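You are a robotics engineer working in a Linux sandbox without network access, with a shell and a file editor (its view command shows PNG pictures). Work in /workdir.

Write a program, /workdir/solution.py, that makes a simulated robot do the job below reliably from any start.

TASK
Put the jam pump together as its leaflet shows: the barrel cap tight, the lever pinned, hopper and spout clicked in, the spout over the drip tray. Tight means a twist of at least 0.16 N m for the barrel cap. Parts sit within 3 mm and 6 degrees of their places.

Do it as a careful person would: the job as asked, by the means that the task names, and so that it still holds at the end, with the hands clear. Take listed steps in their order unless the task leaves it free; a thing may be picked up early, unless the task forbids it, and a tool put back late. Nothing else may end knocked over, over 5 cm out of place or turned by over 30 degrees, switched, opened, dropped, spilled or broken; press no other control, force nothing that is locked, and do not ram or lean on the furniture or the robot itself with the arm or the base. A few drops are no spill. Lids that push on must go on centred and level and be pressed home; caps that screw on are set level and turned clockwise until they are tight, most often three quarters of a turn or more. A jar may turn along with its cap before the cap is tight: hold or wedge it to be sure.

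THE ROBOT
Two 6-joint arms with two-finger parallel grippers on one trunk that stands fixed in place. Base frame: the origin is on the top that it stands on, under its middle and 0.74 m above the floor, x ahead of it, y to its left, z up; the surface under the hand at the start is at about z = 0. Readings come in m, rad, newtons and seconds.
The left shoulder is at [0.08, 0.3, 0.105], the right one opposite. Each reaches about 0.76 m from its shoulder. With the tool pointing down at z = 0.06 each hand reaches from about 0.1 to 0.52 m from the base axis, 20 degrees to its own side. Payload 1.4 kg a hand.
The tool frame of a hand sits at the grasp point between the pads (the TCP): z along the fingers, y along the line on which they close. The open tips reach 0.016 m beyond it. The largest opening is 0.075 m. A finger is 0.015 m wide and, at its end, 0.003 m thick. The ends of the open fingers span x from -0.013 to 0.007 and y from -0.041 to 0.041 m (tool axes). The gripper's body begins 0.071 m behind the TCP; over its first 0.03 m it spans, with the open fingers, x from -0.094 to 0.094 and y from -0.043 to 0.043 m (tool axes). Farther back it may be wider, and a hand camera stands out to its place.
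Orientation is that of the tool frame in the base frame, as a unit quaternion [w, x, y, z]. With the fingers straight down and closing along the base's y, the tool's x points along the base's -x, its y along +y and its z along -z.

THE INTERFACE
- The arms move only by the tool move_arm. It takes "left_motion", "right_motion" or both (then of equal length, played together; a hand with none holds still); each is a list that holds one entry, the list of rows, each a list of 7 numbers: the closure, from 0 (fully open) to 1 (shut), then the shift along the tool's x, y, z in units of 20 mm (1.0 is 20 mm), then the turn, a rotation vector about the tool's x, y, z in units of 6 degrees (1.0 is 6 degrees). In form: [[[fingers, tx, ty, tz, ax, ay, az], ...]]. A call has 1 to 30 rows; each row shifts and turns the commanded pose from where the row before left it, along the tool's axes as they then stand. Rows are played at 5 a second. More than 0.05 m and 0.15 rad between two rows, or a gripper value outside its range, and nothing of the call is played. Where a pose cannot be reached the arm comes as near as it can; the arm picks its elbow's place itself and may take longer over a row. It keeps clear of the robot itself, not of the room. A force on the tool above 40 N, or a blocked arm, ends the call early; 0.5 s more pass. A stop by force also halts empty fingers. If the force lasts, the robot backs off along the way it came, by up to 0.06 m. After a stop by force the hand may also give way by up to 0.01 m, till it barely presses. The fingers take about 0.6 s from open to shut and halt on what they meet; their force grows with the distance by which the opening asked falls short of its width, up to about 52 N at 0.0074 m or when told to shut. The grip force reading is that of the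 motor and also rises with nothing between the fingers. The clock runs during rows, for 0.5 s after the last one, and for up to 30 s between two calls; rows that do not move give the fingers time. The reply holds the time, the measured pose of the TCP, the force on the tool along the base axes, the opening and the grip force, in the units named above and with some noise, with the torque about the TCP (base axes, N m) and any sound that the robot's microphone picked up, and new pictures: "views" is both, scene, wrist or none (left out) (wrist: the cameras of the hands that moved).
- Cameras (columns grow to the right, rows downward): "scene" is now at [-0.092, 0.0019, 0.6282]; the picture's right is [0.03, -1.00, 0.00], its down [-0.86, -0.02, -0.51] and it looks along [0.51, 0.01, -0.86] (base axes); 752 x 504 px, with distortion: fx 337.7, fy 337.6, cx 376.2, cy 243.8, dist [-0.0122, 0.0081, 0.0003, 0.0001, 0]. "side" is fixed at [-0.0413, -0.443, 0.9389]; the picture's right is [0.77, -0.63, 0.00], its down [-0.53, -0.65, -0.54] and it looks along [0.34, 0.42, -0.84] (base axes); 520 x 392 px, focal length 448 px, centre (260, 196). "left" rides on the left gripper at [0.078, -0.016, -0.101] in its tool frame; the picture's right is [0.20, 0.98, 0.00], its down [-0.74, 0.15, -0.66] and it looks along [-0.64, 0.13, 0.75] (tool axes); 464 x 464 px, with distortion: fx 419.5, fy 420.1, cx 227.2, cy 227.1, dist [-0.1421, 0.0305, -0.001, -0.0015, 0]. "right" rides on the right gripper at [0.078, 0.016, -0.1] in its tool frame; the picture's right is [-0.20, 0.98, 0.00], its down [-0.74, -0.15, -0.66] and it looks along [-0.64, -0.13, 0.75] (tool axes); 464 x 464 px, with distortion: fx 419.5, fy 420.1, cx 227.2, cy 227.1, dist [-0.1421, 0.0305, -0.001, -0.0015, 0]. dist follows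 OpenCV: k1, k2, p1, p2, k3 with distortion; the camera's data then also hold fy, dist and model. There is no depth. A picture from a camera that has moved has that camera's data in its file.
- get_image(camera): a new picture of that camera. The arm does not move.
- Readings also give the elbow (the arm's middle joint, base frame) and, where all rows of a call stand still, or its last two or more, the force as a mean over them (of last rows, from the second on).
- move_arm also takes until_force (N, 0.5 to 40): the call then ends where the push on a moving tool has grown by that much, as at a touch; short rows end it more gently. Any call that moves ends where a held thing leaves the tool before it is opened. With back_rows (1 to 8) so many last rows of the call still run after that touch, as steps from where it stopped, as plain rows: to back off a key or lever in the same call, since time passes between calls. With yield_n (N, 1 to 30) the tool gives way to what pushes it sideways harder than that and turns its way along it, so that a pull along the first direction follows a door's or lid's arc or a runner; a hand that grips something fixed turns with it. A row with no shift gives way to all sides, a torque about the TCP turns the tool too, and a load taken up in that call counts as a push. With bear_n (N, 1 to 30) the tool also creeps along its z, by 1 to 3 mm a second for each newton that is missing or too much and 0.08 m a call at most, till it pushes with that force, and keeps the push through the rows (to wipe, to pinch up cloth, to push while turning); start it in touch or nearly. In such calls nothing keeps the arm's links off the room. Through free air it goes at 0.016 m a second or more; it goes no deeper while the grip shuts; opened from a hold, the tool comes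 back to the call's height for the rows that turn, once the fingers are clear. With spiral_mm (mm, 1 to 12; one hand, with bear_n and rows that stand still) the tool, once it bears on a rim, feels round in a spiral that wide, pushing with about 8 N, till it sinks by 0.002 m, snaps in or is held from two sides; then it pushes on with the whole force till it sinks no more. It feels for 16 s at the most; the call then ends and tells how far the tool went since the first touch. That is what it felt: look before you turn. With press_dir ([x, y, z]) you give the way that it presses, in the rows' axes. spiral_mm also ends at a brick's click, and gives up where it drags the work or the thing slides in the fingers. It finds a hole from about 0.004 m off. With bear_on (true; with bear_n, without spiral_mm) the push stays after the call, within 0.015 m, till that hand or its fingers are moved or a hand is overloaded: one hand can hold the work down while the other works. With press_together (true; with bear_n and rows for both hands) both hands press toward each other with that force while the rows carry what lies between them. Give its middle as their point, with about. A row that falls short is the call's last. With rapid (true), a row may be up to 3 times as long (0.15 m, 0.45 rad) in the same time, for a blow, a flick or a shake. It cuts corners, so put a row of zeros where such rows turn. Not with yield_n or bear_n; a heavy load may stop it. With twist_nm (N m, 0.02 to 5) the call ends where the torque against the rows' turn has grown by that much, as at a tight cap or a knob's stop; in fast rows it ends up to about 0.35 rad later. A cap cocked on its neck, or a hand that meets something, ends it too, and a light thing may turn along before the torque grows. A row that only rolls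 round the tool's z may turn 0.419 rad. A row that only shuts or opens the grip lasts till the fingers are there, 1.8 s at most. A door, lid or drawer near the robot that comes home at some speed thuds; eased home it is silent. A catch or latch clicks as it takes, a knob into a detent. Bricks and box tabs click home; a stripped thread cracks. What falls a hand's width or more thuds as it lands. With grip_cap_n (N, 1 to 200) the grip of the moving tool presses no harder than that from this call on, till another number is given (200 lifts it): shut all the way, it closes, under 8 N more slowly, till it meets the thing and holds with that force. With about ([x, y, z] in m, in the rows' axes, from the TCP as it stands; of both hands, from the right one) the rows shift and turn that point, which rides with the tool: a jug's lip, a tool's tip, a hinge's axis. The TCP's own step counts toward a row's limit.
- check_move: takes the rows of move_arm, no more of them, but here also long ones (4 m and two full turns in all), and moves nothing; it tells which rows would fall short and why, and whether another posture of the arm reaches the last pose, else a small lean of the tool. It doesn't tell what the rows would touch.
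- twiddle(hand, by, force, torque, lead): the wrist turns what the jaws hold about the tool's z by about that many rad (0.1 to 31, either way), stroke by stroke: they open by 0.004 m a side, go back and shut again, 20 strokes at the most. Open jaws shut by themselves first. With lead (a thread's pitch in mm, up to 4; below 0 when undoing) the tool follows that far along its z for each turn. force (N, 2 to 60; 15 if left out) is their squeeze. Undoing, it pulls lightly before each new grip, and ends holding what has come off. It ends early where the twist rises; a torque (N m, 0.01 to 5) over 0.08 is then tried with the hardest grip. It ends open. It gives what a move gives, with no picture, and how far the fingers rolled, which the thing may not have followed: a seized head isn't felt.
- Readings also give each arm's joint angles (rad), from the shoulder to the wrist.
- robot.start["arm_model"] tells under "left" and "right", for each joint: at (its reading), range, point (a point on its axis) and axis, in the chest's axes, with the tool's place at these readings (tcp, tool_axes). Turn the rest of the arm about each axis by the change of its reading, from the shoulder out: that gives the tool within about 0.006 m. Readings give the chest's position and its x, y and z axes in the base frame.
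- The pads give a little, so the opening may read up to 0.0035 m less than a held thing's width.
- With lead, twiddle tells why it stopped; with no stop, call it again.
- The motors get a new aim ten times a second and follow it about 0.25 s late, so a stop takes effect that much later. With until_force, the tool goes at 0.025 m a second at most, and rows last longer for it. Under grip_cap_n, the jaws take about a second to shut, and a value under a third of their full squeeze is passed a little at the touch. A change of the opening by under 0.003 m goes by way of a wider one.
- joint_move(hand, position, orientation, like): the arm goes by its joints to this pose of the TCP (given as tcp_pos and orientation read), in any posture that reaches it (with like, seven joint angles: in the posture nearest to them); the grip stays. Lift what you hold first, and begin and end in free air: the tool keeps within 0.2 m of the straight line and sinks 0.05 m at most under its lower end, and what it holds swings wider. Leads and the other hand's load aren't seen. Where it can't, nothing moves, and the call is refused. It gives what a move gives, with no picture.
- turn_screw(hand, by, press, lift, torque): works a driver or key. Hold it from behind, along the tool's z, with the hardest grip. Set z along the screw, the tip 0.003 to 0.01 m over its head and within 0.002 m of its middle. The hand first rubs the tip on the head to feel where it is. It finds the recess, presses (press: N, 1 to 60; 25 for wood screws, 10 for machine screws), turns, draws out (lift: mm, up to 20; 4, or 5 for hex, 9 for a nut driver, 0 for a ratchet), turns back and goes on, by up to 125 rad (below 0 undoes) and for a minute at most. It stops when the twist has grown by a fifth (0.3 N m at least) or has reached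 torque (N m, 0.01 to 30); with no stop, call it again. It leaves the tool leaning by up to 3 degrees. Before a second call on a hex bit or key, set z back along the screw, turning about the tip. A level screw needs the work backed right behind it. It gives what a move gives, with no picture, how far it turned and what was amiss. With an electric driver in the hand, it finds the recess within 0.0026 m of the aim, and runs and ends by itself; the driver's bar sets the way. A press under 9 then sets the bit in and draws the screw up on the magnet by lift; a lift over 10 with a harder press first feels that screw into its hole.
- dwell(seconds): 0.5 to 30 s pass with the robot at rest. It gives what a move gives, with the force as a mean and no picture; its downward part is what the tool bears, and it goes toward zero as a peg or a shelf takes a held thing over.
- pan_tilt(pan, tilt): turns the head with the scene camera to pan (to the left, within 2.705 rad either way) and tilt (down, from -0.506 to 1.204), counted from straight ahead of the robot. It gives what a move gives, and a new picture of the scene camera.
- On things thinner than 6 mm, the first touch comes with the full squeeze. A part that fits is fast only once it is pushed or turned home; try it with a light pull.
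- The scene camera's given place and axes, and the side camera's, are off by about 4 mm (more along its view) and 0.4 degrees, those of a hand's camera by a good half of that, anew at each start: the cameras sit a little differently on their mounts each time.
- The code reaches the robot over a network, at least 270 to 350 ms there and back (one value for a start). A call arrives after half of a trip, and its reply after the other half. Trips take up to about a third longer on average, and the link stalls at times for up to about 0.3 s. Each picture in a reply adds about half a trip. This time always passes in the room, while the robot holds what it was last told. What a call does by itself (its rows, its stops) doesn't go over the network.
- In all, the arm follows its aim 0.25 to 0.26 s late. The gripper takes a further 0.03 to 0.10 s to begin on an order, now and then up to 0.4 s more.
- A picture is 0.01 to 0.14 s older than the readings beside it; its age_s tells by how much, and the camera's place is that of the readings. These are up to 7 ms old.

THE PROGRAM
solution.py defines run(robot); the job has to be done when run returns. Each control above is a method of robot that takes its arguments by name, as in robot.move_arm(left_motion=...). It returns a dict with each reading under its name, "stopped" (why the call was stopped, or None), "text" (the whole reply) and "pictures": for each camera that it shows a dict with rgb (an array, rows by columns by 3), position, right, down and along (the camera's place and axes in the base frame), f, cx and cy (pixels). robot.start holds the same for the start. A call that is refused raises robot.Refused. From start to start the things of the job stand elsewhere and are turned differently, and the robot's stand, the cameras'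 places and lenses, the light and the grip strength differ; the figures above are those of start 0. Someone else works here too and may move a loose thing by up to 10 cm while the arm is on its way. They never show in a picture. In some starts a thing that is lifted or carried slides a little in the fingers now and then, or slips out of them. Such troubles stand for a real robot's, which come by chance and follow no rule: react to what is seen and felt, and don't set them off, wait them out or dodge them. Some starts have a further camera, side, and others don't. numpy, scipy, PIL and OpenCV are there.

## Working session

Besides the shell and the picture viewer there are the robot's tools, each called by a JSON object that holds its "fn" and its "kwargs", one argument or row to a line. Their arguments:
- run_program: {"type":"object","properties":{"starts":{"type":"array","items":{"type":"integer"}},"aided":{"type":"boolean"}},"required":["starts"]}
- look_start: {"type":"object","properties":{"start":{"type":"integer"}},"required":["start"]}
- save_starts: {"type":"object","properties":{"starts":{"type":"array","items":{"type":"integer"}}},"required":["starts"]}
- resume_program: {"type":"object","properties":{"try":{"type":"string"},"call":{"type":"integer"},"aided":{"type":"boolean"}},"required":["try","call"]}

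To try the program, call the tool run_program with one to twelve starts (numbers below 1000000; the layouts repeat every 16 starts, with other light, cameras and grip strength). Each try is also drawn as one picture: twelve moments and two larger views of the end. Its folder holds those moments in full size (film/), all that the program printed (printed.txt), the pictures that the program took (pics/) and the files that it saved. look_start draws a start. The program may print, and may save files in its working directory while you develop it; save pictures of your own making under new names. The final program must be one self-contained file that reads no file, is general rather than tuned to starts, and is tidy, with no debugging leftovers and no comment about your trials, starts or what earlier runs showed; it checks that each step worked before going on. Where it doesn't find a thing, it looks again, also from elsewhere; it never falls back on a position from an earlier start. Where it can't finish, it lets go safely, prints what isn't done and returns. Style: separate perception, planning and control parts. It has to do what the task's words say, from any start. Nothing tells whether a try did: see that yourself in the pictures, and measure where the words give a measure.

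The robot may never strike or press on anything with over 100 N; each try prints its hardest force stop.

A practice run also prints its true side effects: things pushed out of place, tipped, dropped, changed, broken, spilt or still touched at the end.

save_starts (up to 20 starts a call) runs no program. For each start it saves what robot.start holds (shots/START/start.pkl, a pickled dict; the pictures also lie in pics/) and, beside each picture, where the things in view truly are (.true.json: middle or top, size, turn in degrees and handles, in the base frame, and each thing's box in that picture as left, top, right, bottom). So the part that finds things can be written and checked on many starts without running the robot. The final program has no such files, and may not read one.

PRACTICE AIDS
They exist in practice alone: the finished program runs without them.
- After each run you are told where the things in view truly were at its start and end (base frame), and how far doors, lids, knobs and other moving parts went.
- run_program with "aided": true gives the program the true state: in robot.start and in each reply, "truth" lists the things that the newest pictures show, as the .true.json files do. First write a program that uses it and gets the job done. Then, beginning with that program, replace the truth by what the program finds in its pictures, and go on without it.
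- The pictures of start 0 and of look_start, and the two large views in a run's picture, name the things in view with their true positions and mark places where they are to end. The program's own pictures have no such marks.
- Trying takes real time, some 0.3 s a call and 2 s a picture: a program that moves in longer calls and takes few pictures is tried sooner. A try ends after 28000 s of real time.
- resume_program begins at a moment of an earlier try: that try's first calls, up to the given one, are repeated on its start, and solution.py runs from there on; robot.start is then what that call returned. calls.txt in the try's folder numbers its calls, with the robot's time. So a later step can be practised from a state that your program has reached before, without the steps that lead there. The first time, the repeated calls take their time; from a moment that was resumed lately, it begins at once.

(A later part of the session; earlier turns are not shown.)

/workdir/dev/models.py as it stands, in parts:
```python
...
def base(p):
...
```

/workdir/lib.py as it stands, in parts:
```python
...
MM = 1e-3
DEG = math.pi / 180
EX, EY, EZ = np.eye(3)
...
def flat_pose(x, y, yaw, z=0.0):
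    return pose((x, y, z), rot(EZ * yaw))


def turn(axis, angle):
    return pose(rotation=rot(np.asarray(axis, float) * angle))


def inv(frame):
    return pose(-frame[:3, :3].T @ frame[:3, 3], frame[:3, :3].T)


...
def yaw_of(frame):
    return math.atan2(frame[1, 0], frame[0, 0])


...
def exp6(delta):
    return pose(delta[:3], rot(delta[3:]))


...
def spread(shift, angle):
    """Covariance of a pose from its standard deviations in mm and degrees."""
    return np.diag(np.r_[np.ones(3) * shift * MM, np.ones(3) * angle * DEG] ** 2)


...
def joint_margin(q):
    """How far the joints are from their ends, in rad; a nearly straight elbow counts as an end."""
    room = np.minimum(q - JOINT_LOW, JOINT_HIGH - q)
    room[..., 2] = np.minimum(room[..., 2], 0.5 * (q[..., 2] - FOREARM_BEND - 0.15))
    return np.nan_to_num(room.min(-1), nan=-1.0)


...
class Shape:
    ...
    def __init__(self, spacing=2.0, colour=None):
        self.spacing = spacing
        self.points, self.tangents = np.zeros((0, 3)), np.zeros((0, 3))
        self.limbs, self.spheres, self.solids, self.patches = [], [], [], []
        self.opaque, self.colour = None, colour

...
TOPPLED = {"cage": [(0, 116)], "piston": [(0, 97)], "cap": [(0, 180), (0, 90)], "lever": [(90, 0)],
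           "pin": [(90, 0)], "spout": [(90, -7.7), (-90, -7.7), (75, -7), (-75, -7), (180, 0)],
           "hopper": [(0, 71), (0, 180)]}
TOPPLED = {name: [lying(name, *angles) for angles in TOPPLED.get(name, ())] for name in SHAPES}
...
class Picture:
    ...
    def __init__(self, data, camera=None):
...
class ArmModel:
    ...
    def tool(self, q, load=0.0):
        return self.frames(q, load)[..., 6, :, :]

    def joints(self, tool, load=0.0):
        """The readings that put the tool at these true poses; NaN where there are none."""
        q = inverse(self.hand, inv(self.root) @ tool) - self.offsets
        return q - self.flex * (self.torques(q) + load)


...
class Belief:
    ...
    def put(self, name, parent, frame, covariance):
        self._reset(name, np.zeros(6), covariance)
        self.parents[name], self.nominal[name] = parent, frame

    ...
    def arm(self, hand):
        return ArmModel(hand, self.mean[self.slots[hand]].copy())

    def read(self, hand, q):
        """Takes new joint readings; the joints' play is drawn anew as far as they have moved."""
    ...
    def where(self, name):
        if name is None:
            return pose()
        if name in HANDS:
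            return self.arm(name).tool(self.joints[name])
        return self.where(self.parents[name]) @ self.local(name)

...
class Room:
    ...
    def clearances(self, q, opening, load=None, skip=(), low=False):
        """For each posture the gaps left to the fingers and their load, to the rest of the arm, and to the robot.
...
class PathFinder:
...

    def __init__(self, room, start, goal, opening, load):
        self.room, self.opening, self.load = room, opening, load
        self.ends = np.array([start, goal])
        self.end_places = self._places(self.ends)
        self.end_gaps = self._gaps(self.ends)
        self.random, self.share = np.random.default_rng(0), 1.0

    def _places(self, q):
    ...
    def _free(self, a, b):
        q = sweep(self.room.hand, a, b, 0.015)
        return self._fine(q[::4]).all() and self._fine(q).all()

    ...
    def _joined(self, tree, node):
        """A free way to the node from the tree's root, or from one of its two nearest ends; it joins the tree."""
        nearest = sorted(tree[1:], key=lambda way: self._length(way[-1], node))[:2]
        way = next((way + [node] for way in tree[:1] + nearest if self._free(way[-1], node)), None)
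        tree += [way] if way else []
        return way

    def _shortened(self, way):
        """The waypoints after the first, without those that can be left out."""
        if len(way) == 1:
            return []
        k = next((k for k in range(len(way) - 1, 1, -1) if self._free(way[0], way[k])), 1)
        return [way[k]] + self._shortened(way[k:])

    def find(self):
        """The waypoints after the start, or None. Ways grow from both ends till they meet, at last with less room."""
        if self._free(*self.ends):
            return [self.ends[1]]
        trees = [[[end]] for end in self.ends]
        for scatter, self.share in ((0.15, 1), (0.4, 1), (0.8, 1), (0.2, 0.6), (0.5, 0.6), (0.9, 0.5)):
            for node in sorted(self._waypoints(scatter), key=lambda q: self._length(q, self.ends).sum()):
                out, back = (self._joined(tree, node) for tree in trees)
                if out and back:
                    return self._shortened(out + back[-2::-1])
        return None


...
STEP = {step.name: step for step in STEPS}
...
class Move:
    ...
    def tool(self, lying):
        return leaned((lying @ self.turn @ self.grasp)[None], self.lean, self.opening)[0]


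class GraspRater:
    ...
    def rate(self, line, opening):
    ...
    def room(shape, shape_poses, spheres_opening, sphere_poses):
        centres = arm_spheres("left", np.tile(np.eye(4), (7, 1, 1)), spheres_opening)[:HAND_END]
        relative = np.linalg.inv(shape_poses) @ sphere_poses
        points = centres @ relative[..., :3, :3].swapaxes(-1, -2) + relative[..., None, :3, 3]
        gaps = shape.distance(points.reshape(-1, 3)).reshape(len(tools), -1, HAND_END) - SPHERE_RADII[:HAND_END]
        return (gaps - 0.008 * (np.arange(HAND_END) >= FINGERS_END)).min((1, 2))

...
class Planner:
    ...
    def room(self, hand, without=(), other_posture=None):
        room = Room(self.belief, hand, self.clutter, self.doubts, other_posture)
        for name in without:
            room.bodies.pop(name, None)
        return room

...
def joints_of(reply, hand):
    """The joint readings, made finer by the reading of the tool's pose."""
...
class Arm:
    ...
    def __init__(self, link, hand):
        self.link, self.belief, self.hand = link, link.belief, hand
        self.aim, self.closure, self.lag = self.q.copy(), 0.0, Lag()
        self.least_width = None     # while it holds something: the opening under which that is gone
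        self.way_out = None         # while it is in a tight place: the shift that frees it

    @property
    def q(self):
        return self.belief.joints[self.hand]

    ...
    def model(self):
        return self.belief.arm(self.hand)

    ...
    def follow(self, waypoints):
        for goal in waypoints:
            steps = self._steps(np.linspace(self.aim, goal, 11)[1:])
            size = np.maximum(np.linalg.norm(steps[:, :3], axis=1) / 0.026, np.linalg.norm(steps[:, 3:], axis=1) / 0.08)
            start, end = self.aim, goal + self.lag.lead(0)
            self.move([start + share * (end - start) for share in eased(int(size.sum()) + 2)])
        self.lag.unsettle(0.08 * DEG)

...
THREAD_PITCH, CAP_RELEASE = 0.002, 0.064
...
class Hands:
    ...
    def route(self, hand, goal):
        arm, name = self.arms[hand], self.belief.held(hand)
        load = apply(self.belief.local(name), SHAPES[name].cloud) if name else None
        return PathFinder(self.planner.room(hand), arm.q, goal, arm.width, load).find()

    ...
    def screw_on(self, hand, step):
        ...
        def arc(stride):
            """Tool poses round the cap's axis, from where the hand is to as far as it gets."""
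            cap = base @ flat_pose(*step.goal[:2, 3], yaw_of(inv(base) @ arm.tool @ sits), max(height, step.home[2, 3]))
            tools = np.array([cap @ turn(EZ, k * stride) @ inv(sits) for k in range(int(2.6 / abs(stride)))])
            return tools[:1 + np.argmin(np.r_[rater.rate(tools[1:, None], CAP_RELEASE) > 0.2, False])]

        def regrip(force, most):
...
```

```bash
cd /workdir && sed -n 1,30p dev/t_chain.py; cat src/24_body.py | sed -n 1,90p; sed -n 95,190p src/10_geometry.py
```

```text
"planner coverage for toppled parts: python -m dev.t_chain part[,part] count"
from dev.scans import *
import lib,time,collections
class U(pickle.Unpickler):
    def find_class(s,m,n): return getattr(lib,n) if m in('solution','__main__','sol') or m.startswith('solution') else super().find_class(m,n)
def job(run,name):
    ck=U(open(f'runs/{run}/ck_{name}.pkl','rb')).load(); J=Job.__new__(Job); J.belief=b=Belief(); vars(b).update(ck[1]); J.planner=Planner(b)
    b.joints={h:PARKED.copy() for h in HANDS}; J.pinching=None; J.grasp_failed=False; J.stalls=0
    for (lo,hi),F in ck[3]: sh=Shape(); sh.box(*np.c_[lo,hi].ravel()*1000); J.planner.clutter.append((sh,F))
    return J
def chain(J,name,most=8):
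    b=J.belief; step=STEP[name]; out=[]
    for _ in range(most):
        m=J._next_move(step); n=m.step.name
        if m.rating<=0: return False,out
        out.append('%.2f%s%s%s'%(m.rating,m.hand[0],'' if n==name else '('+n+')','/meet' if m.meeting is not None else '/pinch' if not m.carries else '/rest' if m.rest is not None else ''))
        if b.parents[n]!=m.hand:
            lying=b.where(n); sits=inv(m.grasp)
            if m.meeting is None: J.pinching=None if m.carries else m.hand
            b.put(n,m.hand,sits,spread(1,1)); b.openings[m.hand]=m.step.width
        if m.rest is not None:
            J.pinching=None
            b.put(n,'base',inv(b.where('base'))@m.rest,spread(1,1)) if m.rest[2,3]>.05 and n=='spout' else b.put(n,None,m.rest,spread(1,1))
        elif m.carries and m.meeting is None: return True,out
    return False,out
def landing(J,name,rest,rng):
    b=J.belief; room=J.planner.room('left',(name,'other arm','other hand')); a=b.where(name)[:2,3]; z=(b.where('base')@STEP[name].goal)[:2,3]
    while True:
        s=rng.uniform()**2; F=flat_pose(*(a+s*(z-a)+rng.normal(0,.02+.07*s,2)),rng.uniform(0,6.3))@rest
        if room.distance(apply(F,SHAPES[name].cloud)).min()>.001: return F
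# ======================================================================================
# The robot's body as spheres (written in mm)
# ======================================================================================

CAMERA_MOUNT = {"left": exp6(np.array([0.0781, -0.0161, -0.1006, -0.5994, -0.4877, 1.304])),
                "right": exp6(np.array([0.0781, 0.0163, -0.0996, -0.514, -0.633, 1.6898]))}
FULL_OPENING = 0.075
FINGER_SLICES = ((16, -7.5, 6.5, 2.1), (0, -19.5, 7.4, 4.3), (-14, -30, 8, 6.3), (-32, -43, 8.5, 13.5),
                 (-52, -60, 9, 21.5), (-62, -68, 9, 25))  # z, back and front x, and thickness at the front


def _chain(link, a, b, radius, count, spreads=0):
    return [(link, *point, radius, spreads) for point in np.linspace(a, b, count)]


def _arm_spheres(hand):
    """Rows of link, centre, radius and the share of the opening by which the sphere moves along y."""
    rows = []
    for sign in (-1, 1):
        for z, back, front, thick in FINGER_SLICES:
            depth = z - thick / 2 if z > 0 else z
            rows += _chain(6, (front - thick / 2, sign * thick / 2, depth), (back + thick / 4, sign * thick / 4, depth),
                           thick / 2, 3, sign / 2)
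        rows += _chain(6, (-10, sign * 22, -66), (-60, sign * 22, -66), 9, 3, sign / 2)
    fingers = len(rows)
    for y in (-33, 0, 33):
        rows += _chain(6, (-8, y, -80), (-78, y, -80), 15, 4)
    rows += _chain(6, (-44, 0, -105), (-44, 0, -180), 32, 4) + _chain(6, (-84, 0, -100), (-84, 0, -100), 19, 1)
    rows += _chain(6, (0, 0, -118), (60, 12 * SIDE[hand], -120), 11, 4)
    rows += _chain(6, (84, 16 * SIDE[hand], -107), (84, 16 * SIDE[hand], -107), 19, 1)
    hand_end = len(rows)
    for angle in np.arange(6) * math.pi / 3:
        rows += _chain(3, (-78, 18 * math.cos(angle), 74 + 18 * math.sin(angle)), (0, 0, 0), 15, 1)
    rows += _chain(3, (-50, 0, 74), (-40, 0, 30), 36, 2) + _chain(3, (0, 0, 0), (0, 0, 0), 38, 1)
    rows += _chain(2, (-60, 0, 210), (-60, 0, 100), 33, 4)
    forearm_end = len(rows)
    rows += _chain(2, (-55, 0, 55), (0, 0, 0), 48, 3) + _chain(1, (0, 0, 215), (0, 0, 45), 37, 6)
    rows += _chain(0, (20, 0, 105), (10, 0, 70), 46, 2) + _chain(0, (0, 0, 30), (0, 0, 30), 46, 1)
    rows = np.array(rows)
    return rows[:, 0].astype(int), rows[:, 1:4] * MM, rows[:, 4] * MM, rows[:, 5], (fingers, hand_end, forearm_end)


ARM_SPHERES = {hand: _arm_spheres(hand) for hand in HANDS}
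FINGERS_END, HAND_END, FOREARM_END = ARM_SPHERES["left"][4]
SPHERE_RADII = ARM_SPHERES["left"][2]
OUTER_SPHERES = np.r_[0:FINGERS_END:7, FINGERS_END:HAND_END]


def arm_spheres(hand, frames, opening):
    """Centres (..., spheres, 3) for link frames (..., 7, 4, 4)."""
    links, centres, _, spreads, _ = ARM_SPHERES[hand]
    centres = centres + np.outer(spreads * opening, EY)
    out = np.empty(frames.shape[:-3] + centres.shape)
    for link in np.unique(links):
        frame, own = frames[..., link, :, :], links == link
        out[..., own, :] = centres[own] @ frame[..., :3, :3].swapaxes(-1, -2) + frame[..., None, :3, 3]
    return out


def gripper_shape(opening):
    """A hand as solids in its tool frame."""
    s = Shape()
    heights = (16, 8, 0, -8, -16, -27, -39, -50, -61)
    z, *profile = np.transpose(FINGER_SLICES[::-1])
    for sign in (-1, 1):
        for high, low in zip(heights, heights[1:]):
            back, front, thick = (np.interp(low, z, column) for column in profile)
            s.box(back, front, *sorted(sign * (opening / 2 / MM + np.array([0, thick]))), low, high)
    s.box(-70, 9, -opening / 2 / MM - 30, opening / 2 / MM + 30, -75, -58)
    s.box(-92, 6, -47, 47, -95, -66)
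    s.cylinder((-44, 0, -90), (-44, 0, -195), 32)
    s.box(-103, 70, -22, 22, -131, -95)
    s.box(65, 103, -35, 35, -126, -88)
    return s


def stand_shape():
    """The head's mast and the plates that the arms stand on."""
    s = Shape()
    s.cylinder((0, 0, 0), (0, 0, 75), 47)
    s.cylinder((0, 0, 60), (-140, 0, 560), 24)
    s.cylinder((-130, 0, 540), (-130, 0, 700), 75)
    for y in (-300, 300):
        s.box(22, 100, y - 102, y + 102, 0, 8)
    return s


STAND = stand_shape()




def shifted(frame, offset):
    return pose(frame[:3, 3] + offset, frame[:3, :3])


UPPER_ARM, FOREARM, FOREARM_BEND, WRIST_LINK = 0.264, math.hypot(0.06, 0.245), math.atan2(0.06, 0.245), 0.074
WRIST_TO_TCP = np.array([0.044, 0.0, 0.1663])
JOINT_LOW = np.array([-2.583, -1.536, 0.035, -1.536, -1.536, -2.059])
JOINT_HIGH = np.array([3.019, 2.059, 3.054, 1.536, 1.536, 2.059])


def arm_root(hand):
    return np.array([0.06, -0.3 * SIDE[hand], 0.0])


def _axis_rotations(axis, angles):
    i, j = (axis + 1) % 3, (axis + 2) % 3
    out = np.zeros(np.shape(angles) + (3, 3))
    out[..., axis, axis] = 1
    out[..., i, i] = out[..., j, j] = np.cos(angles)
    out[..., j, i] = np.sin(angles)
    out[..., i, j] = -out[..., j, i]
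    return out


def link_frames(hand, q):
    """Frames (..., 7, 4, 4) at the six joints and at the TCP, for joint angles (..., 6)."""
    q, s = np.asarray(q, float), SIDE[hand]
    chain = ((arm_root(hand), 2, s * q[..., 0]), ((0.02, 0, 0.105), 1, q[..., 1]), ((0, 0, UPPER_ARM), 1, q[..., 2]),
             ((-0.06, 0, 0.245), 1, q[..., 3]), ((0, 0, WRIST_LINK), 0, s * q[..., 4]), ((0, 0, 0), 2, s * q[..., 5]),
             (WRIST_TO_TCP, 2, 0 * q[..., 5]))
    out = np.zeros(q.shape[:-1] + (7, 4, 4))
    out[..., 3, 3] = 1
    rotation, position = np.eye(3), np.zeros(3)
    for k, (offset, axis, angle) in enumerate(chain):
        position = position + rotation @ np.asarray(offset, float)
        rotation = rotation @ _axis_rotations(axis, angle)
        out[..., k, :3, :3], out[..., k, :3, 3] = rotation, position
    return out


def forward(hand, q):
    return link_frames(hand, q)[..., 6, :, :]


def inverse(hand, tool):
    """Joint angles (..., 6) for tool poses (..., 4, 4); NaN where the arm is too short."""
    s, rotation = SIDE[hand], tool[..., :3, :3]
    wrist = tool[..., :3, 3] - rotation @ WRIST_TO_TCP - arm_root(hand)
    swing = np.arctan2(wrist[..., 1], wrist[..., 0])
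    m = _axis_rotations(2, -swing) @ rotation
    pitch = (np.arctan2(m[..., 0, 2], m[..., 2, 2]) + 0.5) % (2 * math.pi) - 0.5
    out = np.hypot(wrist[..., 0], wrist[..., 1]) - 0.02 - WRIST_LINK * np.sin(pitch)
    up = wrist[..., 2] - 0.105 - WRIST_LINK * np.cos(pitch)
    cosine = (out ** 2 + up ** 2 - UPPER_ARM ** 2 - FOREARM ** 2) / (2 * UPPER_ARM * FOREARM)
    bend = np.where(np.abs(cosine) <= 1, np.arccos(np.clip(cosine, -1, 1)), np.nan)
    lean = np.arctan2(out, up) - np.arctan2(FOREARM * np.sin(bend), UPPER_ARM + FOREARM * np.cos(bend))
    elbow = bend + FOREARM_BEND
    return np.stack([s * swing, lean, elbow, pitch - lean - elbow, s * np.arcsin(np.clip(-m[..., 1, 2], -1, 1)),
                     s * np.arctan2(m[..., 1, 0], m[..., 1, 1])], -1)


def joint_margin(q):
    """How far the joints are from their ends, in rad; a nearly straight elbow counts as an end."""
    room = np.minimum(q - JOINT_LOW, JOINT_HIGH - q)
    room[..., 2] = np.minimum(room[..., 2], 0.5 * (q[..., 2] - FOREARM_BEND - 0.15))
    return np.nan_to_num(room.min(-1), nan=-1.0)


STIFFNESS = np.array([80.0, 80.0, 80.0, 10.0, 10.0, 10.0])
LINK_MASSES = ((1, (0, 0, 0.13), 1.5), (2, (-0.05, 0, 0.13), 1.0), (3, (-0.03, 0, 0.04), 0.45),
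               (4, (0, 0, 0.01), 0.37), (5, (0, 0, 0.07), 0.7))


def joint_axes(hand, frames):
    s = SIDE[hand]
    return np.stack([sign * frames[..., k, :3, axis]
                     for k, (axis, sign) in enumerate(((2, s), (1, 1), (1, 1), (1, 1), (0, s), (2, s)))], -2)


def arm_jacobian(hand, frames, point):
    """Velocity of a point that rides with the tool, and the tool's rate of turn, for each joint."""
    axes = joint_axes(hand, frames)
    return np.r_[np.cross(axes, point - frames[:6, :3, 3]).T, axes.T]


def gravity_torques(hand, frames):
    axes, torques = joint_axes(hand, frames), np.zeros(frames.shape[:-3] + (6,))
    for link, centre, mass in LINK_MASSES:
        where = frames[..., link, :3, :3] @ np.array(centre) + frames[..., link, :3, 3]
        lever, axis = where[..., None, :] - frames[..., :link + 1, :3, 3], axes[..., :link + 1, :]
        torques[..., :link + 1] += 9.81 * mass * (axis[..., 1] * lever[..., 0] - axis[..., 0] * lever[..., 1])
    return torques
```

```bash
cd /workdir && cat > tmp/t_cap.py <<'EOF'
from dev.t_chain import *
np.set_printoptions(linewidth=200,suppress=True,precision=2)
J=job('023_start115','cap'); b=J.belief
R={n:r for n,k,a,r in read('023_start115')}
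step=STEP['cap']
for n in (432,439,441,445,497):
    b.read('left',joints_of(R[n],'left')); print(n,'q',b.joints['left'],joint_margin(b.joints['left'][None]))
    sits=exp6(np.r_[np.array([2.8,0.1,18.9])*MM,np.array([0,-154.9,.5])*DEG]); b.put('cap','left',sits,spread(1,1))
    rater=J.planner.rater('left',step); base=b.where('base'); tool=b.where('left')
    cap=base@flat_pose(*step.goal[:2,3],yaw_of(inv(base)@tool@sits),.1)
    tools=np.array([cap@turn(EZ,k*7*DEG)@inv(sits) for k in range(-3,6)])
    print('  yaw',yaw_of(inv(base)@tool@sits)/DEG,rater.rate(tools[:,None],CAP_RELEASE)); q=rater.room.model.joints(tools); print('  margin',joint_margin(q)); print(rater.room.clearances(q,CAP_RELEASE,skip=('cap',),low=True).T*1000)
EOF
./py tmp/t_cap.py
```

```text
432 q [ 0.56  0.47  1.26  1.4  -0.43 -1.55] [0.13]
  yaw -122.63249987993741 [-9.   -9.   -9.    0.29  0.33  0.48  0.92  1.39  1.41]
  margin [-0.09 -0.02  0.06  0.14  0.21  0.29  0.36  0.42  0.48]
[[  5.89   3.51   2.62   3.58   2.59   3.44   5.68   9.72  12.47]
 [ 18.93  18.87  18.79  19.03  19.82  21.51  24.27  27.84  32.  ]
 [115.08 119.45 123.84 128.16 132.29 136.16 139.67 142.79 145.48]]
439 q [ 0.56  0.48  1.25  1.41 -0.43 -1.56] [0.12]
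  yaw -123.20308220066579 [-9.   -9.   -9.    0.26  0.32  0.47  0.86  1.39  1.4 ]
  margin [-0.09 -0.02  0.05  0.13  0.21  0.28  0.35  0.42  0.48]
[[  6.19   3.61   2.67   3.42   2.57   3.35   5.4    9.34  12.47]
 [ 18.97  18.83  18.82  18.98  19.73  21.33  24.01  27.52  31.64]
 [114.73 119.09 123.48 127.81 131.96 135.85 139.4  142.55 145.27]]
441 q [ 0.56  0.47  1.25  1.42 -0.43 -1.56] [0.12]
  yaw -123.3529593091374 [-9.   -9.   -9.    0.26  0.32  0.46  0.85  1.39  1.4 ]
  margin [-0.1  -0.02  0.05  0.13  0.2   0.28  0.35  0.42  0.48]
[[  6.27   3.63   2.69   3.38   2.57   3.33   5.33   9.24  12.47]
 [ 18.99  18.82  18.83  18.97  19.71  21.28  23.94  27.44  31.55]
 [114.64 119.   123.39 127.72 131.88 135.77 139.33 142.49 145.22]]
445 q [ 0.56  0.47  1.26  1.4  -0.45 -1.57] [0.13]
  yaw -123.24804584314532 [-9.   -9.   -9.    0.26  0.32  0.47  0.86  1.39  1.4 ]
  margin [-0.1  -0.02  0.05  0.13  0.21  0.28  0.35  0.42  0.48]
[[  6.21   3.62   2.68   3.41   2.57   3.34   5.38   9.31  12.47]
 [ 18.98  18.82  18.82  18.98  19.73  21.32  23.99  27.5   31.62]
 [114.7  119.06 123.46 127.78 131.94 135.83 139.38 142.53 145.26]]
497 q [ 0.56  0.53  1.18  1.52 -0.44 -1.77] [0.02]
  yaw -133.76449463415688 [-9.   -9.   -9.   -9.    0.11  0.37  0.38  0.6   1.21]
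  margin [-0.2  -0.13 -0.06  0.02  0.09  0.17  0.24  0.32  0.38]
[[ 12.48   8.33   4.6    3.07   2.64   2.92   2.87   4.04   7.15]
 [ 20.37  19.3   18.76  19.2   18.76  19.3   20.37  22.52  25.64]
 [108.42 112.56 116.86 121.25 125.62 129.88 133.91 137.64 141.  ]]
```

```bash
cd /workdir && cat dev/snap.py; cat dev/ed.py; ls -la runs/023_*/snaps.pkl; ps aux | grep snap.py | head -3
```

```text
"replays a run through its own solution.py and dumps the belief before each wrist picture is used (snaps.pkl)"
import sys,os,pickle,importlib.util; sys.path.insert(0,'/workdir')
from dev.rec import read
run=sys.argv[1]; R=read(run)
os.makedirs('/workdir/tmp/rp/'+run,exist_ok=True); os.chdir('/workdir/tmp/rp/'+run)
spec=importlib.util.spec_from_file_location('sol','/workdir/runs/%s/solution.py'%run); S=importlib.util.module_from_spec(spec); sys.modules['sol']=S; spec.loader.exec_module(S)
out=open('/workdir/runs/%s/snaps.pkl'%run,'wb')
@S.wrapm(S.Arm,'look')
def _(o,s):
    p=o(s); import inspect
    pickle.dump((S.DEV['rec'].n,s.hand,[f.function for f in inspect.stack(0)[2:9] if f.function not in('_','<lambda>')],vars(s.belief)),out); out.flush(); return p
class Fake:
    class Refused(Exception): pass
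    def __init__(s): s.start=R[0][3]; s.i=0
    def __getattr__(s,k):
        def f(**a):
            s.i+=1
            if s.i>=min(len(R),int(os.environ.get("UPTO",9999))): raise S.Halt
            n,kk,aa,r=R[s.i]
            if kk!=k or a.keys()!=aa.keys(): print('diverged',s.i); raise S.Halt
            return r
        return f
F=Fake(); S.run(F); print(run,F.i,len(R))
os.system('rm -rf /workdir/tmp/rp/'+run)
import glob
def path(p): return p if p.startswith(('/','dev')) else glob.glob('/workdir/src/'+p+'*')[0]
def sub(p,a,b):
    p=path(p); s=open(p).read(); assert s.count(a)==1,(p,a,s.count(a)); open(p,'w').write(s.replace(a,b))
def between(p,a,b,new):
    p=path(p); s=open(p).read(); i=s.index(a); j=s.index(b,i) if b else len(s); open(p,'w').write(s[:i]+new+s[j:])
-rw-r--r-- 1 agent agent 9794351 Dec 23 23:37 runs/023_start119/snaps.pkl
agent    12792  0.0  0.0   7696  3308 ?        S    23:35   0:00 timeout 1500 ./py dev/snap.py 023_start119
agent    13138  0.0  0.0   4320  2676 ?        S    23:37   0:00 grep snap.py
```

```bash
cd /workdir && grep -n "spout" runs/023_start119/log.txt | cut -c1-210 | head -60
```

```text
18:   8    sight spout 1.14 no  far err 372 tilt 0/0 yaw 137
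23:   8   scan scene camera missing ['spout', 'cage'] 22.1s
26:   9   scan scene camera missing ['spout', 'cage'] 2.7s
29:  10   scan scene camera missing ['spout', 'cage'] 1.7s
64:  44   scan left camera missing ['spout', 'cage'] 3.1s
68:  46    sight spout 0.78 no  close err 387 tilt 0/0 yaw 115
69:  46   scan left camera missing ['spout', 'cage'] 1.2s
73:  49    sight spout 0.69 no  close err 382 tilt 0/0 yaw -164
74:  49   scan left camera missing ['spout', 'cage'] 2.6s
80:  52    sight spout 0.71 no  close err 149 tilt 0/0 yaw 178
83:  52   scan right camera missing ['spout'] 1.5s
90:  55   scan left camera missing ['spout'] 1.1s
94:  59   scan left camera missing ['spout'] 1.3s
100:  62   scan left camera missing ['spout'] 0.7s
105:  65   scan right camera missing ['spout'] 1.1s
110:  69   scan left camera missing ['spout'] 0.5s
114:  72    sight spout 0.70 no  close err 2 tilt 0/0 yaw -0
115:  72   scan left camera missing ['spout'] 1.0s
121:  75    sight spout 1.10 YES close err 3 tilt 0/0 yaw 2
122:  75      fit l spout OK  sup 0.51 n 172 sur 0.6 d [ 0.4 -0.7  1.7] [ 0.   0.  -0.3] vs truth [-0.1 -0.3 -0.5]
133:  75    belief spout err 3 tilt 0/0 yaw 1
145:  76    misses spout False sup 0.50 n 200 sur 2.0
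162:  92      fit r spout BAD sup 0.43 n 38 sur 0.4 d [-0.4  0.4 -0.3] [-0.  -0.  -0.1] vs truth [-0.1 -0.3 -0.5]
168:  98      fit r spout BAD None vs truth [-0.  -0.3 -0.5]
174: 100      fit r spout BAD None vs truth [-0.  -0.3 -0.5]
201: 119    misses spout False sup 0.48 n 200 sur 1.8
209: 125      fit l spout BAD sup 0.36 n 159 sur 2.6 d [-2.3 -1.1 -1.8] [-0.3  0.1  0.3] vs truth [ 0.1 -0.3 -0.5]
212: 127      fit l spout OK  sup 0.53 n 91 sur 1.6 d [-1.6  1.4  0.5] [0.1 0.  0.2] vs truth [ 0.3 -0.  -0.5]
239: 159    misses spout False sup 0.69 n 83 sur 2.3
293: 201    misses spout False None
341: 240    misses spout False sup 0.52 n 200 sur 2.0
359: 256    misses spout True sup 0.26 n 67 sur 1.2
360: 256   LOSE spout {'name': 'filling spout', 'centre': [0.494, 0.225, 0.021], 'size': [0.022, 0.073, 0.041], 'yaw': 173.0, 'tilt': 0, 'foot_top_z': [0.0, 0.041]}
368: 258    sight spout 1.10 no  far err 562 tilt 79/0 yaw -12
369: 258   scan scene camera missing ['cap', 'spout'] 5.3s
374: 259   scan scene camera missing ['cap', 'spout'] 0.9s
379: 260   scan scene camera missing ['cap', 'spout'] 0.6s
388: 263   scan left camera missing ['spout'] 1.8s
392: 266   scan left camera missing ['spout'] 4.4s
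396: 268    sight spout 1.03 no  close err 14 tilt 174/0 yaw 0
397: 268   scan left camera missing ['spout'] 2.4s
403: 270    sight spout 1.21 YES close err 12 tilt 171/0 yaw -5
404: 270      fit l spout OK  sup 0.66 n 200 sur 1.3 d [ 0.7 -0.2  3.3] [ 1.7  0.4 -0.6] vs truth [ 6.8 -7.8 -8.3]
503: 402    misses spout False None
564: 455    misses spout True sup 0.32 n 185 sur 1.8
565: 455   LOSE spout {'name': 'filling spout', 'centre': [0.494, 0.225, 0.021], 'size': [0.022, 0.073, 0.041], 'yaw': 173.0, 'tilt': 0, 'foot_top_z': [0.0, 0.041]}
571: 457    sight spout 1.08 no  far err 491 tilt 73/0 yaw -0
572: 457   scan scene camera missing ['spout'] 2.0s
576: 458   scan scene camera missing ['spout'] 0.5s
580: 459   scan scene camera missing ['spout'] 0.2s
584: 463   scan left camera missing ['spout'] 4.5s
589: 467    sight spout 1.25 YES close err 8 tilt 175/0 yaw -4
590: 467      fit l spout OK  sup 0.65 n 184 sur 0.7 d [0.2 0.2 1.6] [ 1.4  0.2 -0.5] vs truth [ 3.2 -5.  -6.5]
595: 469      fit l spout OK  sup 0.52 n 191 sur 2.8 d [  5.4  -0.  -10.2] [-3.1 -7.3 -0.9] vs truth [ 1.  -7.9  6.9]
598: 473      fit l spout BAD sup 0.25 n 178 sur 2.0 d [-1.1 -0.6 -1.4] [-0.  -1.4  0.2] vs truth [ 1.  -7.9  6.9]
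604: 476      fit l spout BAD sup 0.45 n 191 sur 3.9 d [-7.8  0.9 -2.2] [ 0.2  0.9 -1.1] vs truth [ 1.1 -7.9  6.9]
606: 476   STUDY spout err 8 tilt 175/0 yaw -3 -> err 12 tilt 178/0 yaw -2
675: 526 CHECKPOINT spout cpu 114
676: 526 STEP spout
679: 527    misses spout True sup 0.48 n 191 sur 6.3
```

```bash
cd /workdir && cat > tmp/e.py <<'EOF'
from dev.ed import *
# A: trail
sub('40_','''    def __init__(self, room, start, goal, opening, load):
        self.room, self.opening, self.load = room, opening, load
''','''    def __init__(self, room, start, goal, opening, load, random):
        self.room, self.opening, self.load, self.random, self.share = room, opening, load, random, 1.0
''')
sub('40_','''        self.random, self.share = np.random.default_rng(0), 1.0
''','')
sub('40_','''    def find(self):''','''    def _retraced(self, trail, tree):
        """A way back along the postures by which the arm came, and on from there through the goal's tree."""
        way, self.share = [self.ends[0]], 0.4
        for node in reversed(trail):
            if self._free(way[-1], node):
                way.append(node)
                back = self._joined(tree, node)
                if back:
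                    return self._shortened(way + back[-2::-1])
        return None

    def find(self, trail):''')
sub('40_','''                    return self._shortened(out + back[-2::-1])
        return None''','''                    return self._shortened(out + back[-2::-1])
        return self._retraced(trail, trees[1])''')
sub('50_','''        self.way_out = None         # while it is in a tight place: the shift that frees it
''','''        self.way_out = None         # while it is in a tight place: the shift that frees it
        self.trail = []             # the last postures on its ways
''')
sub('50_','''        for goal in waypoints:
            steps =''','''        for goal in waypoints:
            self.trail = self.trail[-11:] + [self.q.copy()]
            steps =''')
sub('60_','''arm.q, goal, arm.width, load).find()''','''arm.q, goal, arm.width, load, self.planner.random).find(arm.trail)''')
# C: cap arc
sub('60_','''            return tools[:1 + np.argmin(np.r_[rater.rate(tools[1:, None], CAP_RELEASE) > 0.2, False])]
''','''            ratings = np.r_[1.0, rater.rate(tools[1:, None], CAP_RELEASE), 0.0]
            return tools[:1 + np.flatnonzero(ratings[:np.argmin(ratings > 0)] > 0.2)[-1]]
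''')
# B
sub('22_','''"spout": [(90, -7.7), (-90, -7.7), (75, -7), (-75, -7), (180, 0)],
           "hopper"''','''"spout": [(90, -7.7), (-90, -7.7), (75, -7), (-75, -7)],
           "hopper"''')
EOF
./py tmp/e.py; grep -v "fit \|settle\|bear\|misses\|route" runs/023_start126/log.txt | awk '/STEP hopper/{p=1} p' | cut -c1-200 | head -70
```

```text
 716 STEP hopper
 717   MOVE hopper 1.59 left ('0/30', array([ -4.2,  45. , 103.4])) False  0.4s
 725     shut w 2.6 F 59.2 True
 728   INJECTED DROP hopper at [446.7 177.5 228.7] over base [113.2 138.9 228.5]
 729 TROUBLE the hopper slipped out of the left hand
 730   LOSE hopper {'name': 'jam hopper', 'centre': [0.473, 0.202, 0.042], 'size': [0.094, 0.092, 0.104], 'yaw': 144.0, 'tilt': 71, 'foot_top_z': [-0.03, 0.115]}
 733    sight hopper 1.49 no  far err 2 tilt 71/71
 733   scan scene camera missing ['hopper'] 5.0s
 734   scan scene camera missing ['hopper'] 4.5s
 735   scan scene camera missing ['hopper'] 0.4s
 735   focus [472.6 202.9  44.2]
 739    sight hopper 1.55 YES close err 3 tilt 71/71
 739   scan left camera missing [] 11.9s
 748   STUDY hopper err 3 tilt 71/71 -> err 3 tilt 71/71
 748   MOVE hopper 0.08 left ('-132/10', array([-5.3, -0.1,  5.9])) False PINCH 5.4s
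 756 TROUBLE the hopper is not where it was
 756   LOSE hopper {'name': 'jam hopper', 'centre': [0.473, 0.202, 0.042], 'size': [0.094, 0.092, 0.104], 'yaw': 144.0, 'tilt': 71, 'foot_top_z': [-0.03, 0.115]}
 761    sight hopper 1.44 no  far err 3 tilt 70/71
 761   scan scene camera missing ['hopper'] 3.6s
 762   scan scene camera missing ['hopper'] 1.5s
 763   scan scene camera missing ['hopper'] 0.4s
 763   focus [472.4 203.   44.5]
 765    sight hopper 1.52 YES close err 3 tilt 71/71
 765   scan left camera missing [] 5.8s
 774   STUDY hopper err 3 tilt 71/71 -> err 3 tilt 71/71
 774   MOVE hopper 0.07 left ('-132/10', array([-5.3, -0. ,  6. ])) False PINCH 3.1s
 782 TROUBLE the hopper is not where it was
 782   LOSE hopper {'name': 'jam hopper', 'centre': [0.473, 0.202, 0.042], 'size': [0.094, 0.092, 0.104], 'yaw': 144.0, 'tilt': 71, 'foot_top_z': [-0.03, 0.115]}
 787    sight hopper 1.42 no  far err 3 tilt 71/71
 787   scan scene camera missing ['hopper'] 2.9s
 788   scan scene camera missing ['hopper'] 1.1s
 789   scan scene camera missing ['hopper'] 0.3s
 789   focus [469.8 205.7  42.6]
 791    sight hopper 1.48 YES close err 2 tilt 71/71
 791   scan left camera missing [] 5.3s
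 800   STUDY hopper err 2 tilt 71/71 -> err 3 tilt 71/71
 800   MOVE hopper 0.08 left ('-132/10', array([-5.3, -0. ,  5.9])) False PINCH 2.5s
 808 TROUBLE the hopper is not where it was
 808   LOSE hopper {'name': 'jam hopper', 'centre': [0.473, 0.202, 0.042], 'size': [0.094, 0.092, 0.104], 'yaw': 144.0, 'tilt': 71, 'foot_top_z': [-0.03, 0.115]}
 815    sight hopper 1.46 no  far err 3 tilt 71/71
 815   scan scene camera missing ['hopper'] 3.7s
 816   scan scene camera missing ['hopper'] 1.9s
 817   scan scene camera missing ['hopper'] 0.4s
 817   focus [472.  202.8  44.8]
 820    sight hopper 1.51 YES close err 3 tilt 71/71
 820   scan left camera missing [] 7.0s
 830   STUDY hopper err 3 tilt 71/71 -> err 3 tilt 71/71
 830   MOVE hopper 0.07 left ('-132/10', array([-5.3, -0. ,  6. ])) False PINCH 2.8s
 837 TROUBLE the hopper is not where it was
 837   LOSE hopper {'name': 'jam hopper', 'centre': [0.473, 0.202, 0.042], 'size': [0.094, 0.092, 0.104], 'yaw': 144.0, 'tilt': 71, 'foot_top_z': [-0.03, 0.115]}
 843    sight hopper 1.50 no  far err 3 tilt 70/71
 843   scan scene camera missing ['hopper'] 2.9s
 844   scan scene camera missing ['hopper'] 1.1s
 845   scan scene camera missing ['hopper'] 0.4s
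 845   focus [472.1 202.9  44.9]
 847    sight hopper 1.53 YES close err 3 tilt 71/71
 847   scan left camera missing [] 7.2s
 854   STUDY hopper err 3 tilt 71/71 -> err 3 tilt 71/71
 854   MOVE hopper 0.09 left ('-132/10', array([-5.3, -0. ,  5.9])) False PINCH 3.8s
 862 TROUBLE the hopper is not where it was
 862   LOSE hopper {'name': 'jam hopper', 'centre': [0.473, 0.202, 0.042], 'size': [0.094, 0.092, 0.104], 'yaw': 144.0, 'tilt': 71, 'foot_top_z': [-0.03, 0.115]}
 870    sight hopper 1.45 no  far err 3 tilt 71/71
 870   scan scene camera missing ['hopper'] 3.8s
 871   scan scene camera missing ['hopper'] 1.5s
 872   scan scene camera missing ['hopper'] 0.4s
 872   focus [472.  202.8  44.7]
 875    sight hopper 1.52 YES close err 2 tilt 71/71
 875   scan left camera missing [] 4.6s
 884   STUDY hopper err 2 tilt 71/71 -> err 3 tilt 71/71
 884   MOVE hopper 0.08 left ('-132/10', array([-5.3, -0. ,  5.9])) False PINCH 2.6s
```

```bash
cd /workdir && awk '$1>=748 && $1<=758' runs/023_start126/log.txt | cut -c1-200; grep -n "def hopper_shape" -A22 src/22_parts.py; N=2 K=0.9 ./py dev/pics.py 023_start126 754:hopper 756:hopper
```

```text
 748      fit l base BAD sup 0.86 n 27 sur 1.2 d [-0.3 -0.3 -0.8] [0.1 0.  0. ] vs truth [0.7 0.4 0.1]
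 748      fit l hopper OK  sup 0.64 n 468 sur 0.7 d [ 0.1  0.2 -0.8] [0.1 0.  0. ] vs truth [0.6 2.4 0.1]
 748   STUDY hopper err 3 tilt 71/71 -> err 3 tilt 71/71
 748   MOVE hopper 0.08 left ('-132/10', array([-5.3, -0.1,  5.9])) False PINCH 5.4s
 749     route left 3 0.6s
 754      fit l hopper OK  sup 0.58 n 271 sur 0.4 d [-0.4  1.1  0.6] [-0.5  0.1  0.1] vs truth [-0.1  3.7  0.4]
 754      fit l tray OK  sup 0.92 n 77 sur 1.7 d [ 0.8 -0.5 -1. ] [-0.1 -0.2  0.1] vs truth [-0.1  0.6 -1.3]
 754      fit l ball BAD None vs truth [0.5 0.6 0.2]
 755     settle 1 calls [-0.1 -0.7  0.9] 0.30 deg sag [ 0.  1.  1. -1.  1.  1.] play [0. 2. 1. 1. 1. 1.]
 756      fit l hopper BAD sup 0.43 n 257 sur 2.0 d [ 0.8 -0.2 -0. ] [ 0.3 -0.1 -0. ] vs truth [-1.   3.4  0.4]
 756    misses hopper True sup 0.43 n 257 sur 2.0
 756 TROUBLE the hopper is not where it was
 756   LOSE hopper {'name': 'jam hopper', 'centre': [0.473, 0.202, 0.042], 'size': [0.094, 0.092, 0.104], 'yaw': 144.0, 'tilt': 71, 'foot_top_z': [-0.03, 0.115]}
 758    misses lid False sup 0.87 n 349 sur 0.4
 758     route left 1 0.1s
121:def hopper_shape():
122-    s = Shape(2.0, "blue")
123-    s.drum(0, 0, 26.8, 0, 19.5, rims=[(26.8, 0), (26.8, 19.5), (23.1, 19.5)])
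124-    s.opaque, s.colour = 1, None
125-    s.limb((0, 0, 19.5), (0, 0, 64), 27.6, 46.1)
126-    s.drum(0, 0, 46.1, 64, 104, rims=[(47.1, 104), (42.9, 104)])
127-    s.cylinder((0, 0, 19.5), (0, 0, 42), 35)
128-    s.cylinder((0, 0, 42), (0, 0, 64), 44)
129-    return s
130-
131-
132-def lid_shape():
133-    s = Shape(2.0, "blue")
134-    s.drum(0, 0, 47.6, 7.5, 10.4, rims=[(47.6, 7.7), (47.6, 10.4)])
135-    s.cylinder((0, 0, 0), (0, 0, 7.5), 41)
136-    s.spacing = 1.2
137-    s.drum(0, 0, 6.8, 14, 23.7)
138-    s.drum(0, 0, 10.7, 23.7, 32.5, rims=[(10.7, 23.7), (10.5, 33)])
139-    return s
140-
141-
142-def add_board(s, right, left):
143-    """A board that leans back on its easel, with its lower edge along y."""
```

View /workdir/tmp/a.png

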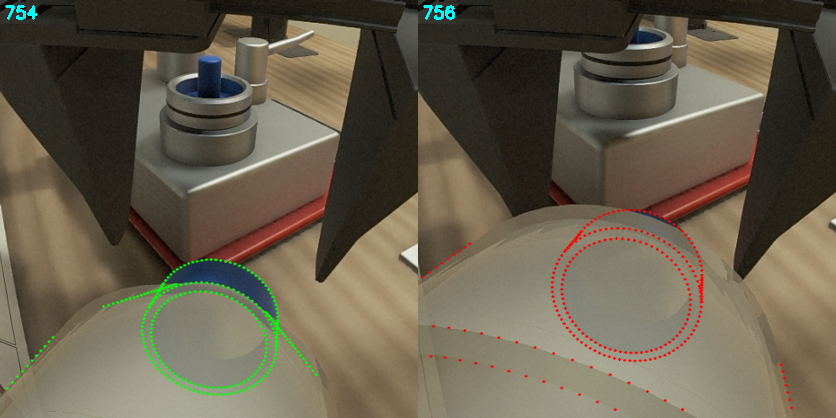

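```bash
cd /workdir && grep -v "settle\|bear\|route\|scan \|focus" runs/023_start115/log.txt | awk '/STEP spout/{p=1} p' | grep -v "misses [^s]\|fit . [^s]" | cut -c1-190 | head -48; grep -v "fit \|settle\|bear\|misses\|route\|scan \|focus" runs/023_start126/log.txt | awk '/STEP lever/{p=1} /STEP pin/{p=0} p' | cut -c1-200 | head -40
```

```text
 644 STEP spout
 645    misses spout False sup 0.75 n 119 sur 2.1
 645   MOVE spout 0.49 left ('69/-20', array([ 2.3,  0.6, 36.4])) (array([354.8, 131.9]), 53)  0.7s
 650      fit l spout OK  sup 0.74 n 160 sur 1.9 d [-1.3  0.4 -3. ] [0.  0.  1.2] vs truth [-1.9 -0.7 -0.5]
 652      fit l spout OK  sup 0.71 n 168 sur 1.4 d [ 0.3  0.1 -1.9] [-0.   0.  -0.1] vs truth [-1.8 -0.7 -0.5]
 654     shut w 20.8 F 47.0 True
 656      fit l spout OK  sup 0.77 n 113 sur 0.8 d [-0.3  0.1 -0.7] [-0.1 -0.3 -0.6] vs truth [-1.8 -0.6 -1.1]
 657    TEXT heard: thud
 657   INJECTED DROP spout at [343.6 173.5 141.3] over base [-18.8  56.3 140.9]
 658 TROUBLE the spout slipped out of the left hand
 659   LOSE spout {'name': 'filling spout', 'centre': [0.292, 0.214, 0.011], 'size': [0.022, 0.073, 0.041], 'yaw': -42.0, 'tilt': 66, 'foot_top_z': [-0.011, 0.034]}
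 662    sight spout 1.15 no  far err 547 tilt 72/66 yaw -143
 664    sight spout 1.29 no  far err 3 tilt 71/66 yaw -11
 667    sight spout 1.02 YES close err 5 tilt 66/66 yaw -12
 667      fit l spout OK  sup 0.75 n 146 sur 1.2 d [ 0.9 -2.8 -1. ] [-1.  -0.5  2.6] vs truth [ 0.9 -0.  -3.4]
 669      fit l spout OK  sup 0.76 n 146 sur 0.4 d [0.6 0.2 0.1] [-1.6 -0.7  2.8] vs truth [ 1.3  0.2 -3.7]
 671      fit l spout OK  sup 0.78 n 142 sur 2.5 d [-1.1 -0.6 -0.3] [1.4 0.8 3.7] vs truth [ 1.9 -0.4 -4.8]
 676      fit r spout OK  sup 0.62 n 142 sur 1.0 d [-0.3  0.3  0.3] [ 0.2  0.1 -1.5] vs truth [ 1.5 -0.3 -4.2]
 676   STUDY spout err 6 tilt 65/66 yaw -11 -> err 6 tilt 64/66 yaw -9
 676   MOVE spout 0.14 left ('-59/10', array([ 3.7, 11.2,  7.3])) False PINCH 1.9s
 682      fit l spout OK  sup 0.76 n 139 sur 0.5 d [-1.  -0.7  0.9] [ 0.6  0.2 -0.9] vs truth [ 1.4 -1.6 -4.2]
 684      fit l spout OK  sup 0.82 n 130 sur 0.5 d [-0.2 -0.   0.1] [0.  0.  0.9] vs truth [ 2.2 -1.3 -4.6]
 688     shut w 20.8 F 33.1 False
 689 TROUBLE the spout is not where it was
 689   LOSE spout {'name': 'filling spout', 'centre': [0.291, 0.214, 0.011], 'size': [0.022, 0.073, 0.041], 'yaw': -41.0, 'tilt': 66, 'foot_top_z': [-0.011, 0.034]}
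 693    sight spout 1.14 no  far err 547 tilt 73/66 yaw -144
 695    sight spout 1.29 no  far err 5 tilt 67/66 yaw -11
 698    sight spout 1.25 YES close err 6 tilt 66/66 yaw -15
 698      fit l spout OK  sup 0.79 n 195 sur 0.3 d [ 0.1  0.4 -0.2] [ 0.  -0.5 -1.2] vs truth [-0.6  1.8  2.4]
 700      fit l spout OK  sup 0.73 n 194 sur 0.4 d [ 0.2 -1.3  1. ] [-0.4 -0.3  1.7] vs truth [0.3 0.6 1.1]
 704      fit l spout OK  sup 0.57 n 193 sur 0.8 d [-0.  -0.7 -0.9] [-0.1  0.1  0.4] vs truth [0.2 0.5 1. ]
 707      fit l spout OK  sup 0.72 n 193 sur 1.1 d [-0.4 -0.8 -0.2] [-0.   0.2  0. ] vs truth [0.1 0.5 0.9]
 707   STUDY spout err 7 tilt 66/66 yaw -16 -> err 5 tilt 65/66 yaw -15
 707   MOVE spout 0.14 left ('-58/10', array([ 1. , 11.7,  7.1])) False PINCH 1.7s
 711      fit l spout OK  sup 0.77 n 186 sur 0.4 d [ 0.2 -0.6 -0.1] [ 0.   0.6 -0.8] vs truth [0.6 0.6 1. ]
 713      fit l spout OK  sup 0.80 n 177 sur 0.6 d [-0.1 -0.1  0.2] [-0.1 -0.1  0.3] vs truth [0.4 0.2 1. ]
 716     shut w 20.8 F 31.7 False
 717 TROUBLE the spout is not where it was
 717   LOSE spout {'name': 'filling spout', 'centre': [0.292, 0.215, 0.011], 'size': [0.022, 0.073, 0.041], 'yaw': -41.0, 'tilt': 66, 'foot_top_z': [-0.011, 0.034]}
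 721    sight spout 1.13 no  far err 546 tilt 72/66 yaw -143
 723    sight spout 1.26 no  far err 2 tilt 58/66 yaw -10
 727    sight spout 1.06 YES close err 5 tilt 64/66 yaw -13
 727      fit l spout OK  sup 0.68 n 155 sur 0.8 d [-1.  -2.2 -0.5] [ 0.5  1.3 -0.5] vs truth [ 1.3 -1.1 -2.6]
 729      fit l spout OK  sup 0.75 n 185 sur 0.9 d [0.7 1.2 0.2] [ 1.3 -0.3 -4.8] vs truth [0.9 0.  0. ]
 731      fit l spout OK  sup 0.73 n 202 sur 1.4 d [-0.4  1.1 -0.4] [ 0.5 -0.3 -1.2] vs truth [-0.1  0.5  1.1]
 736      fit r spout OK  sup 0.52 n 197 sur 0.5 d [ 0.3 -0.5 -0.4] [-0.  -0.   0.2] vs truth [-0.   0.4  0.9]
 736   STUDY spout err 5 tilt 65/66 yaw -12 -> err 5 tilt 67/66 yaw -15
 736   MOVE spout 0.14 left ('-58/10', array([ 0.8, 11.9,  6.9])) False PINCH 1.5s
 379 STEP lever
 380   MOVE lever 0.44 left ('-90/45', array([-94.3,   0. ,  19.3])) False  0.7s
 391     shut w 11.9 F 36.4 True
 394    TEXT heard: thud
 394   INJECTED DROP lever at [482.4  61.5 196.7] over base [134.2  19.3 196.5]
 395 TROUBLE the lever slipped out of the left hand
 396   LOSE lever {'name': 'pump lever', 'centre': [0.492, 0.033, 0.008], 'size': [0.018, 0.163, 0.018], 'yaw': -84.0, 'tilt': 90, 'foot_top_z': [-0.003, 0.019]}
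 405    sight lever 1.25 YES close err 3 tilt 91/90 yaw 89
 416   STUDY lever err 3 tilt 91/90 yaw 89 -> err 2 tilt 87/90 yaw 91
 416   MOVE lever 0.49 left ('-83/40', array([-64.9,  11.7,   9.6])) False PINCH 2.2s
 430     shut w 17.8 F 33.8 True
 433   MOVE lever 0.68 right ('99/85/86', array([-125.1,    0. ,   20.1])) False MEET [310.2   2.1 152.6] [44.8 25.6 32.9] 0.7s
 447 TROUBLE the lever is not where it was
 450   MOVE lever 0.36 left False (array([146.5, -22.7]), 120) PINCH 0.1s
 459    push lever -67/47/-5 in hand [ 52.6  -7.2 -39.1] [-88.9  35.3  39. ] vs truth [ 4.7 -2.4  1.1]
 468   LOSE lever {'name': 'pump lever', 'centre': [0.185, -0.081, 0.008], 'size': [0.018, 0.163, 0.018], 'yaw': -60.0, 'tilt': 90, 'foot_top_z': [-0.003, 0.019]}
 473    sight lever 1.62 no  far err 2 tilt 100/90 yaw -89
 478    sight lever 1.68 YES close err 3 tilt 92/90 yaw -89
 487   STUDY lever err 2 tilt 92/90 yaw -89 -> err 1 tilt 98/90 yaw -89
 487   MOVE lever 1.46 left ('-60/20', array([-10.2,  12.8,   7.2])) False PINCH 1.0s
 495     shut w 17.8 F 34.9 True
 498   MOVE lever 1.42 right ('98/-95/89', array([-62.1,   0. ,  20.1])) False MEET [354.7  47.1 194.2] [38.3 12.8 -3.9] 0.8s
 510 TROUBLE the lever is not where it was
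 514   MOVE lever 1.41 left False (array([142.1, -66.3]), -120) PINCH 0.0s
 520    push lever -127/16/-3 in hand [-8.   9.5 16.3] [  18.1 -115.9  122.1] vs truth [-0.7 -2.7 -2.5]
 530   LOSE lever {'name': 'pump lever', 'centre': [0.168, -0.002, 0.008], 'size': [0.018, 0.163, 0.018], 'yaw': -120.0, 'tilt': 90, 'foot_top_z': [-0.003, 0.019]}
 534    sight lever 1.63 no  far err 3 tilt 101/90 yaw -91
 536    sight lever 1.13 no  far err 49 tilt 78/90 yaw 90
 540    sight lever 1.69 YES close err 2 tilt 92/90 yaw -90
 552   STUDY lever err 2 tilt 92/90 yaw -90 -> err 1 tilt 91/90 yaw -90
 552   MOVE lever 1.43 left ('-120/0', array([-5.3, 11.1,  8.9])) False PINCH 7.2s
 560     shut w 17.8 F 34.8 True
 563   MOVE lever 1.46 right ('44/-107/84', array([-62.1,   0. ,  20.1])) False MEET [278.8  -8.6 171.8] [ 7.6 -1.2 73. ] 1.0s
 580     shut w 11.9 F 36.0 True
 584   MOVE lever 1.52 right ('70/44/2', array([-62.4,  -0.1,  19.6])) False  0.1s
 606    push lever 0/35 in hand [-40.1   0.6  51.3] [  -0.6 -145.2   -0.2] vs truth [ 1.5 -0.5  1.1]
 619    inserted lever short 1.6 [0.14, 0.158]
 619    push lever 0/35 in hand [-39.9   0.5  51.3] [  -0.6 -145.2   -0.3] vs truth [ 1.7 -1.2  1.1]
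 629    seating lever 0.40 slant 0.68 [0.5 0.2 0.7] vs truth [ 1.9 -1.1  0.6]
 629   INSPECT lever True [0.5 0.2 0.7] TRUE off [-1.8  0.6  0.1] tilt 180 yaw 180
```

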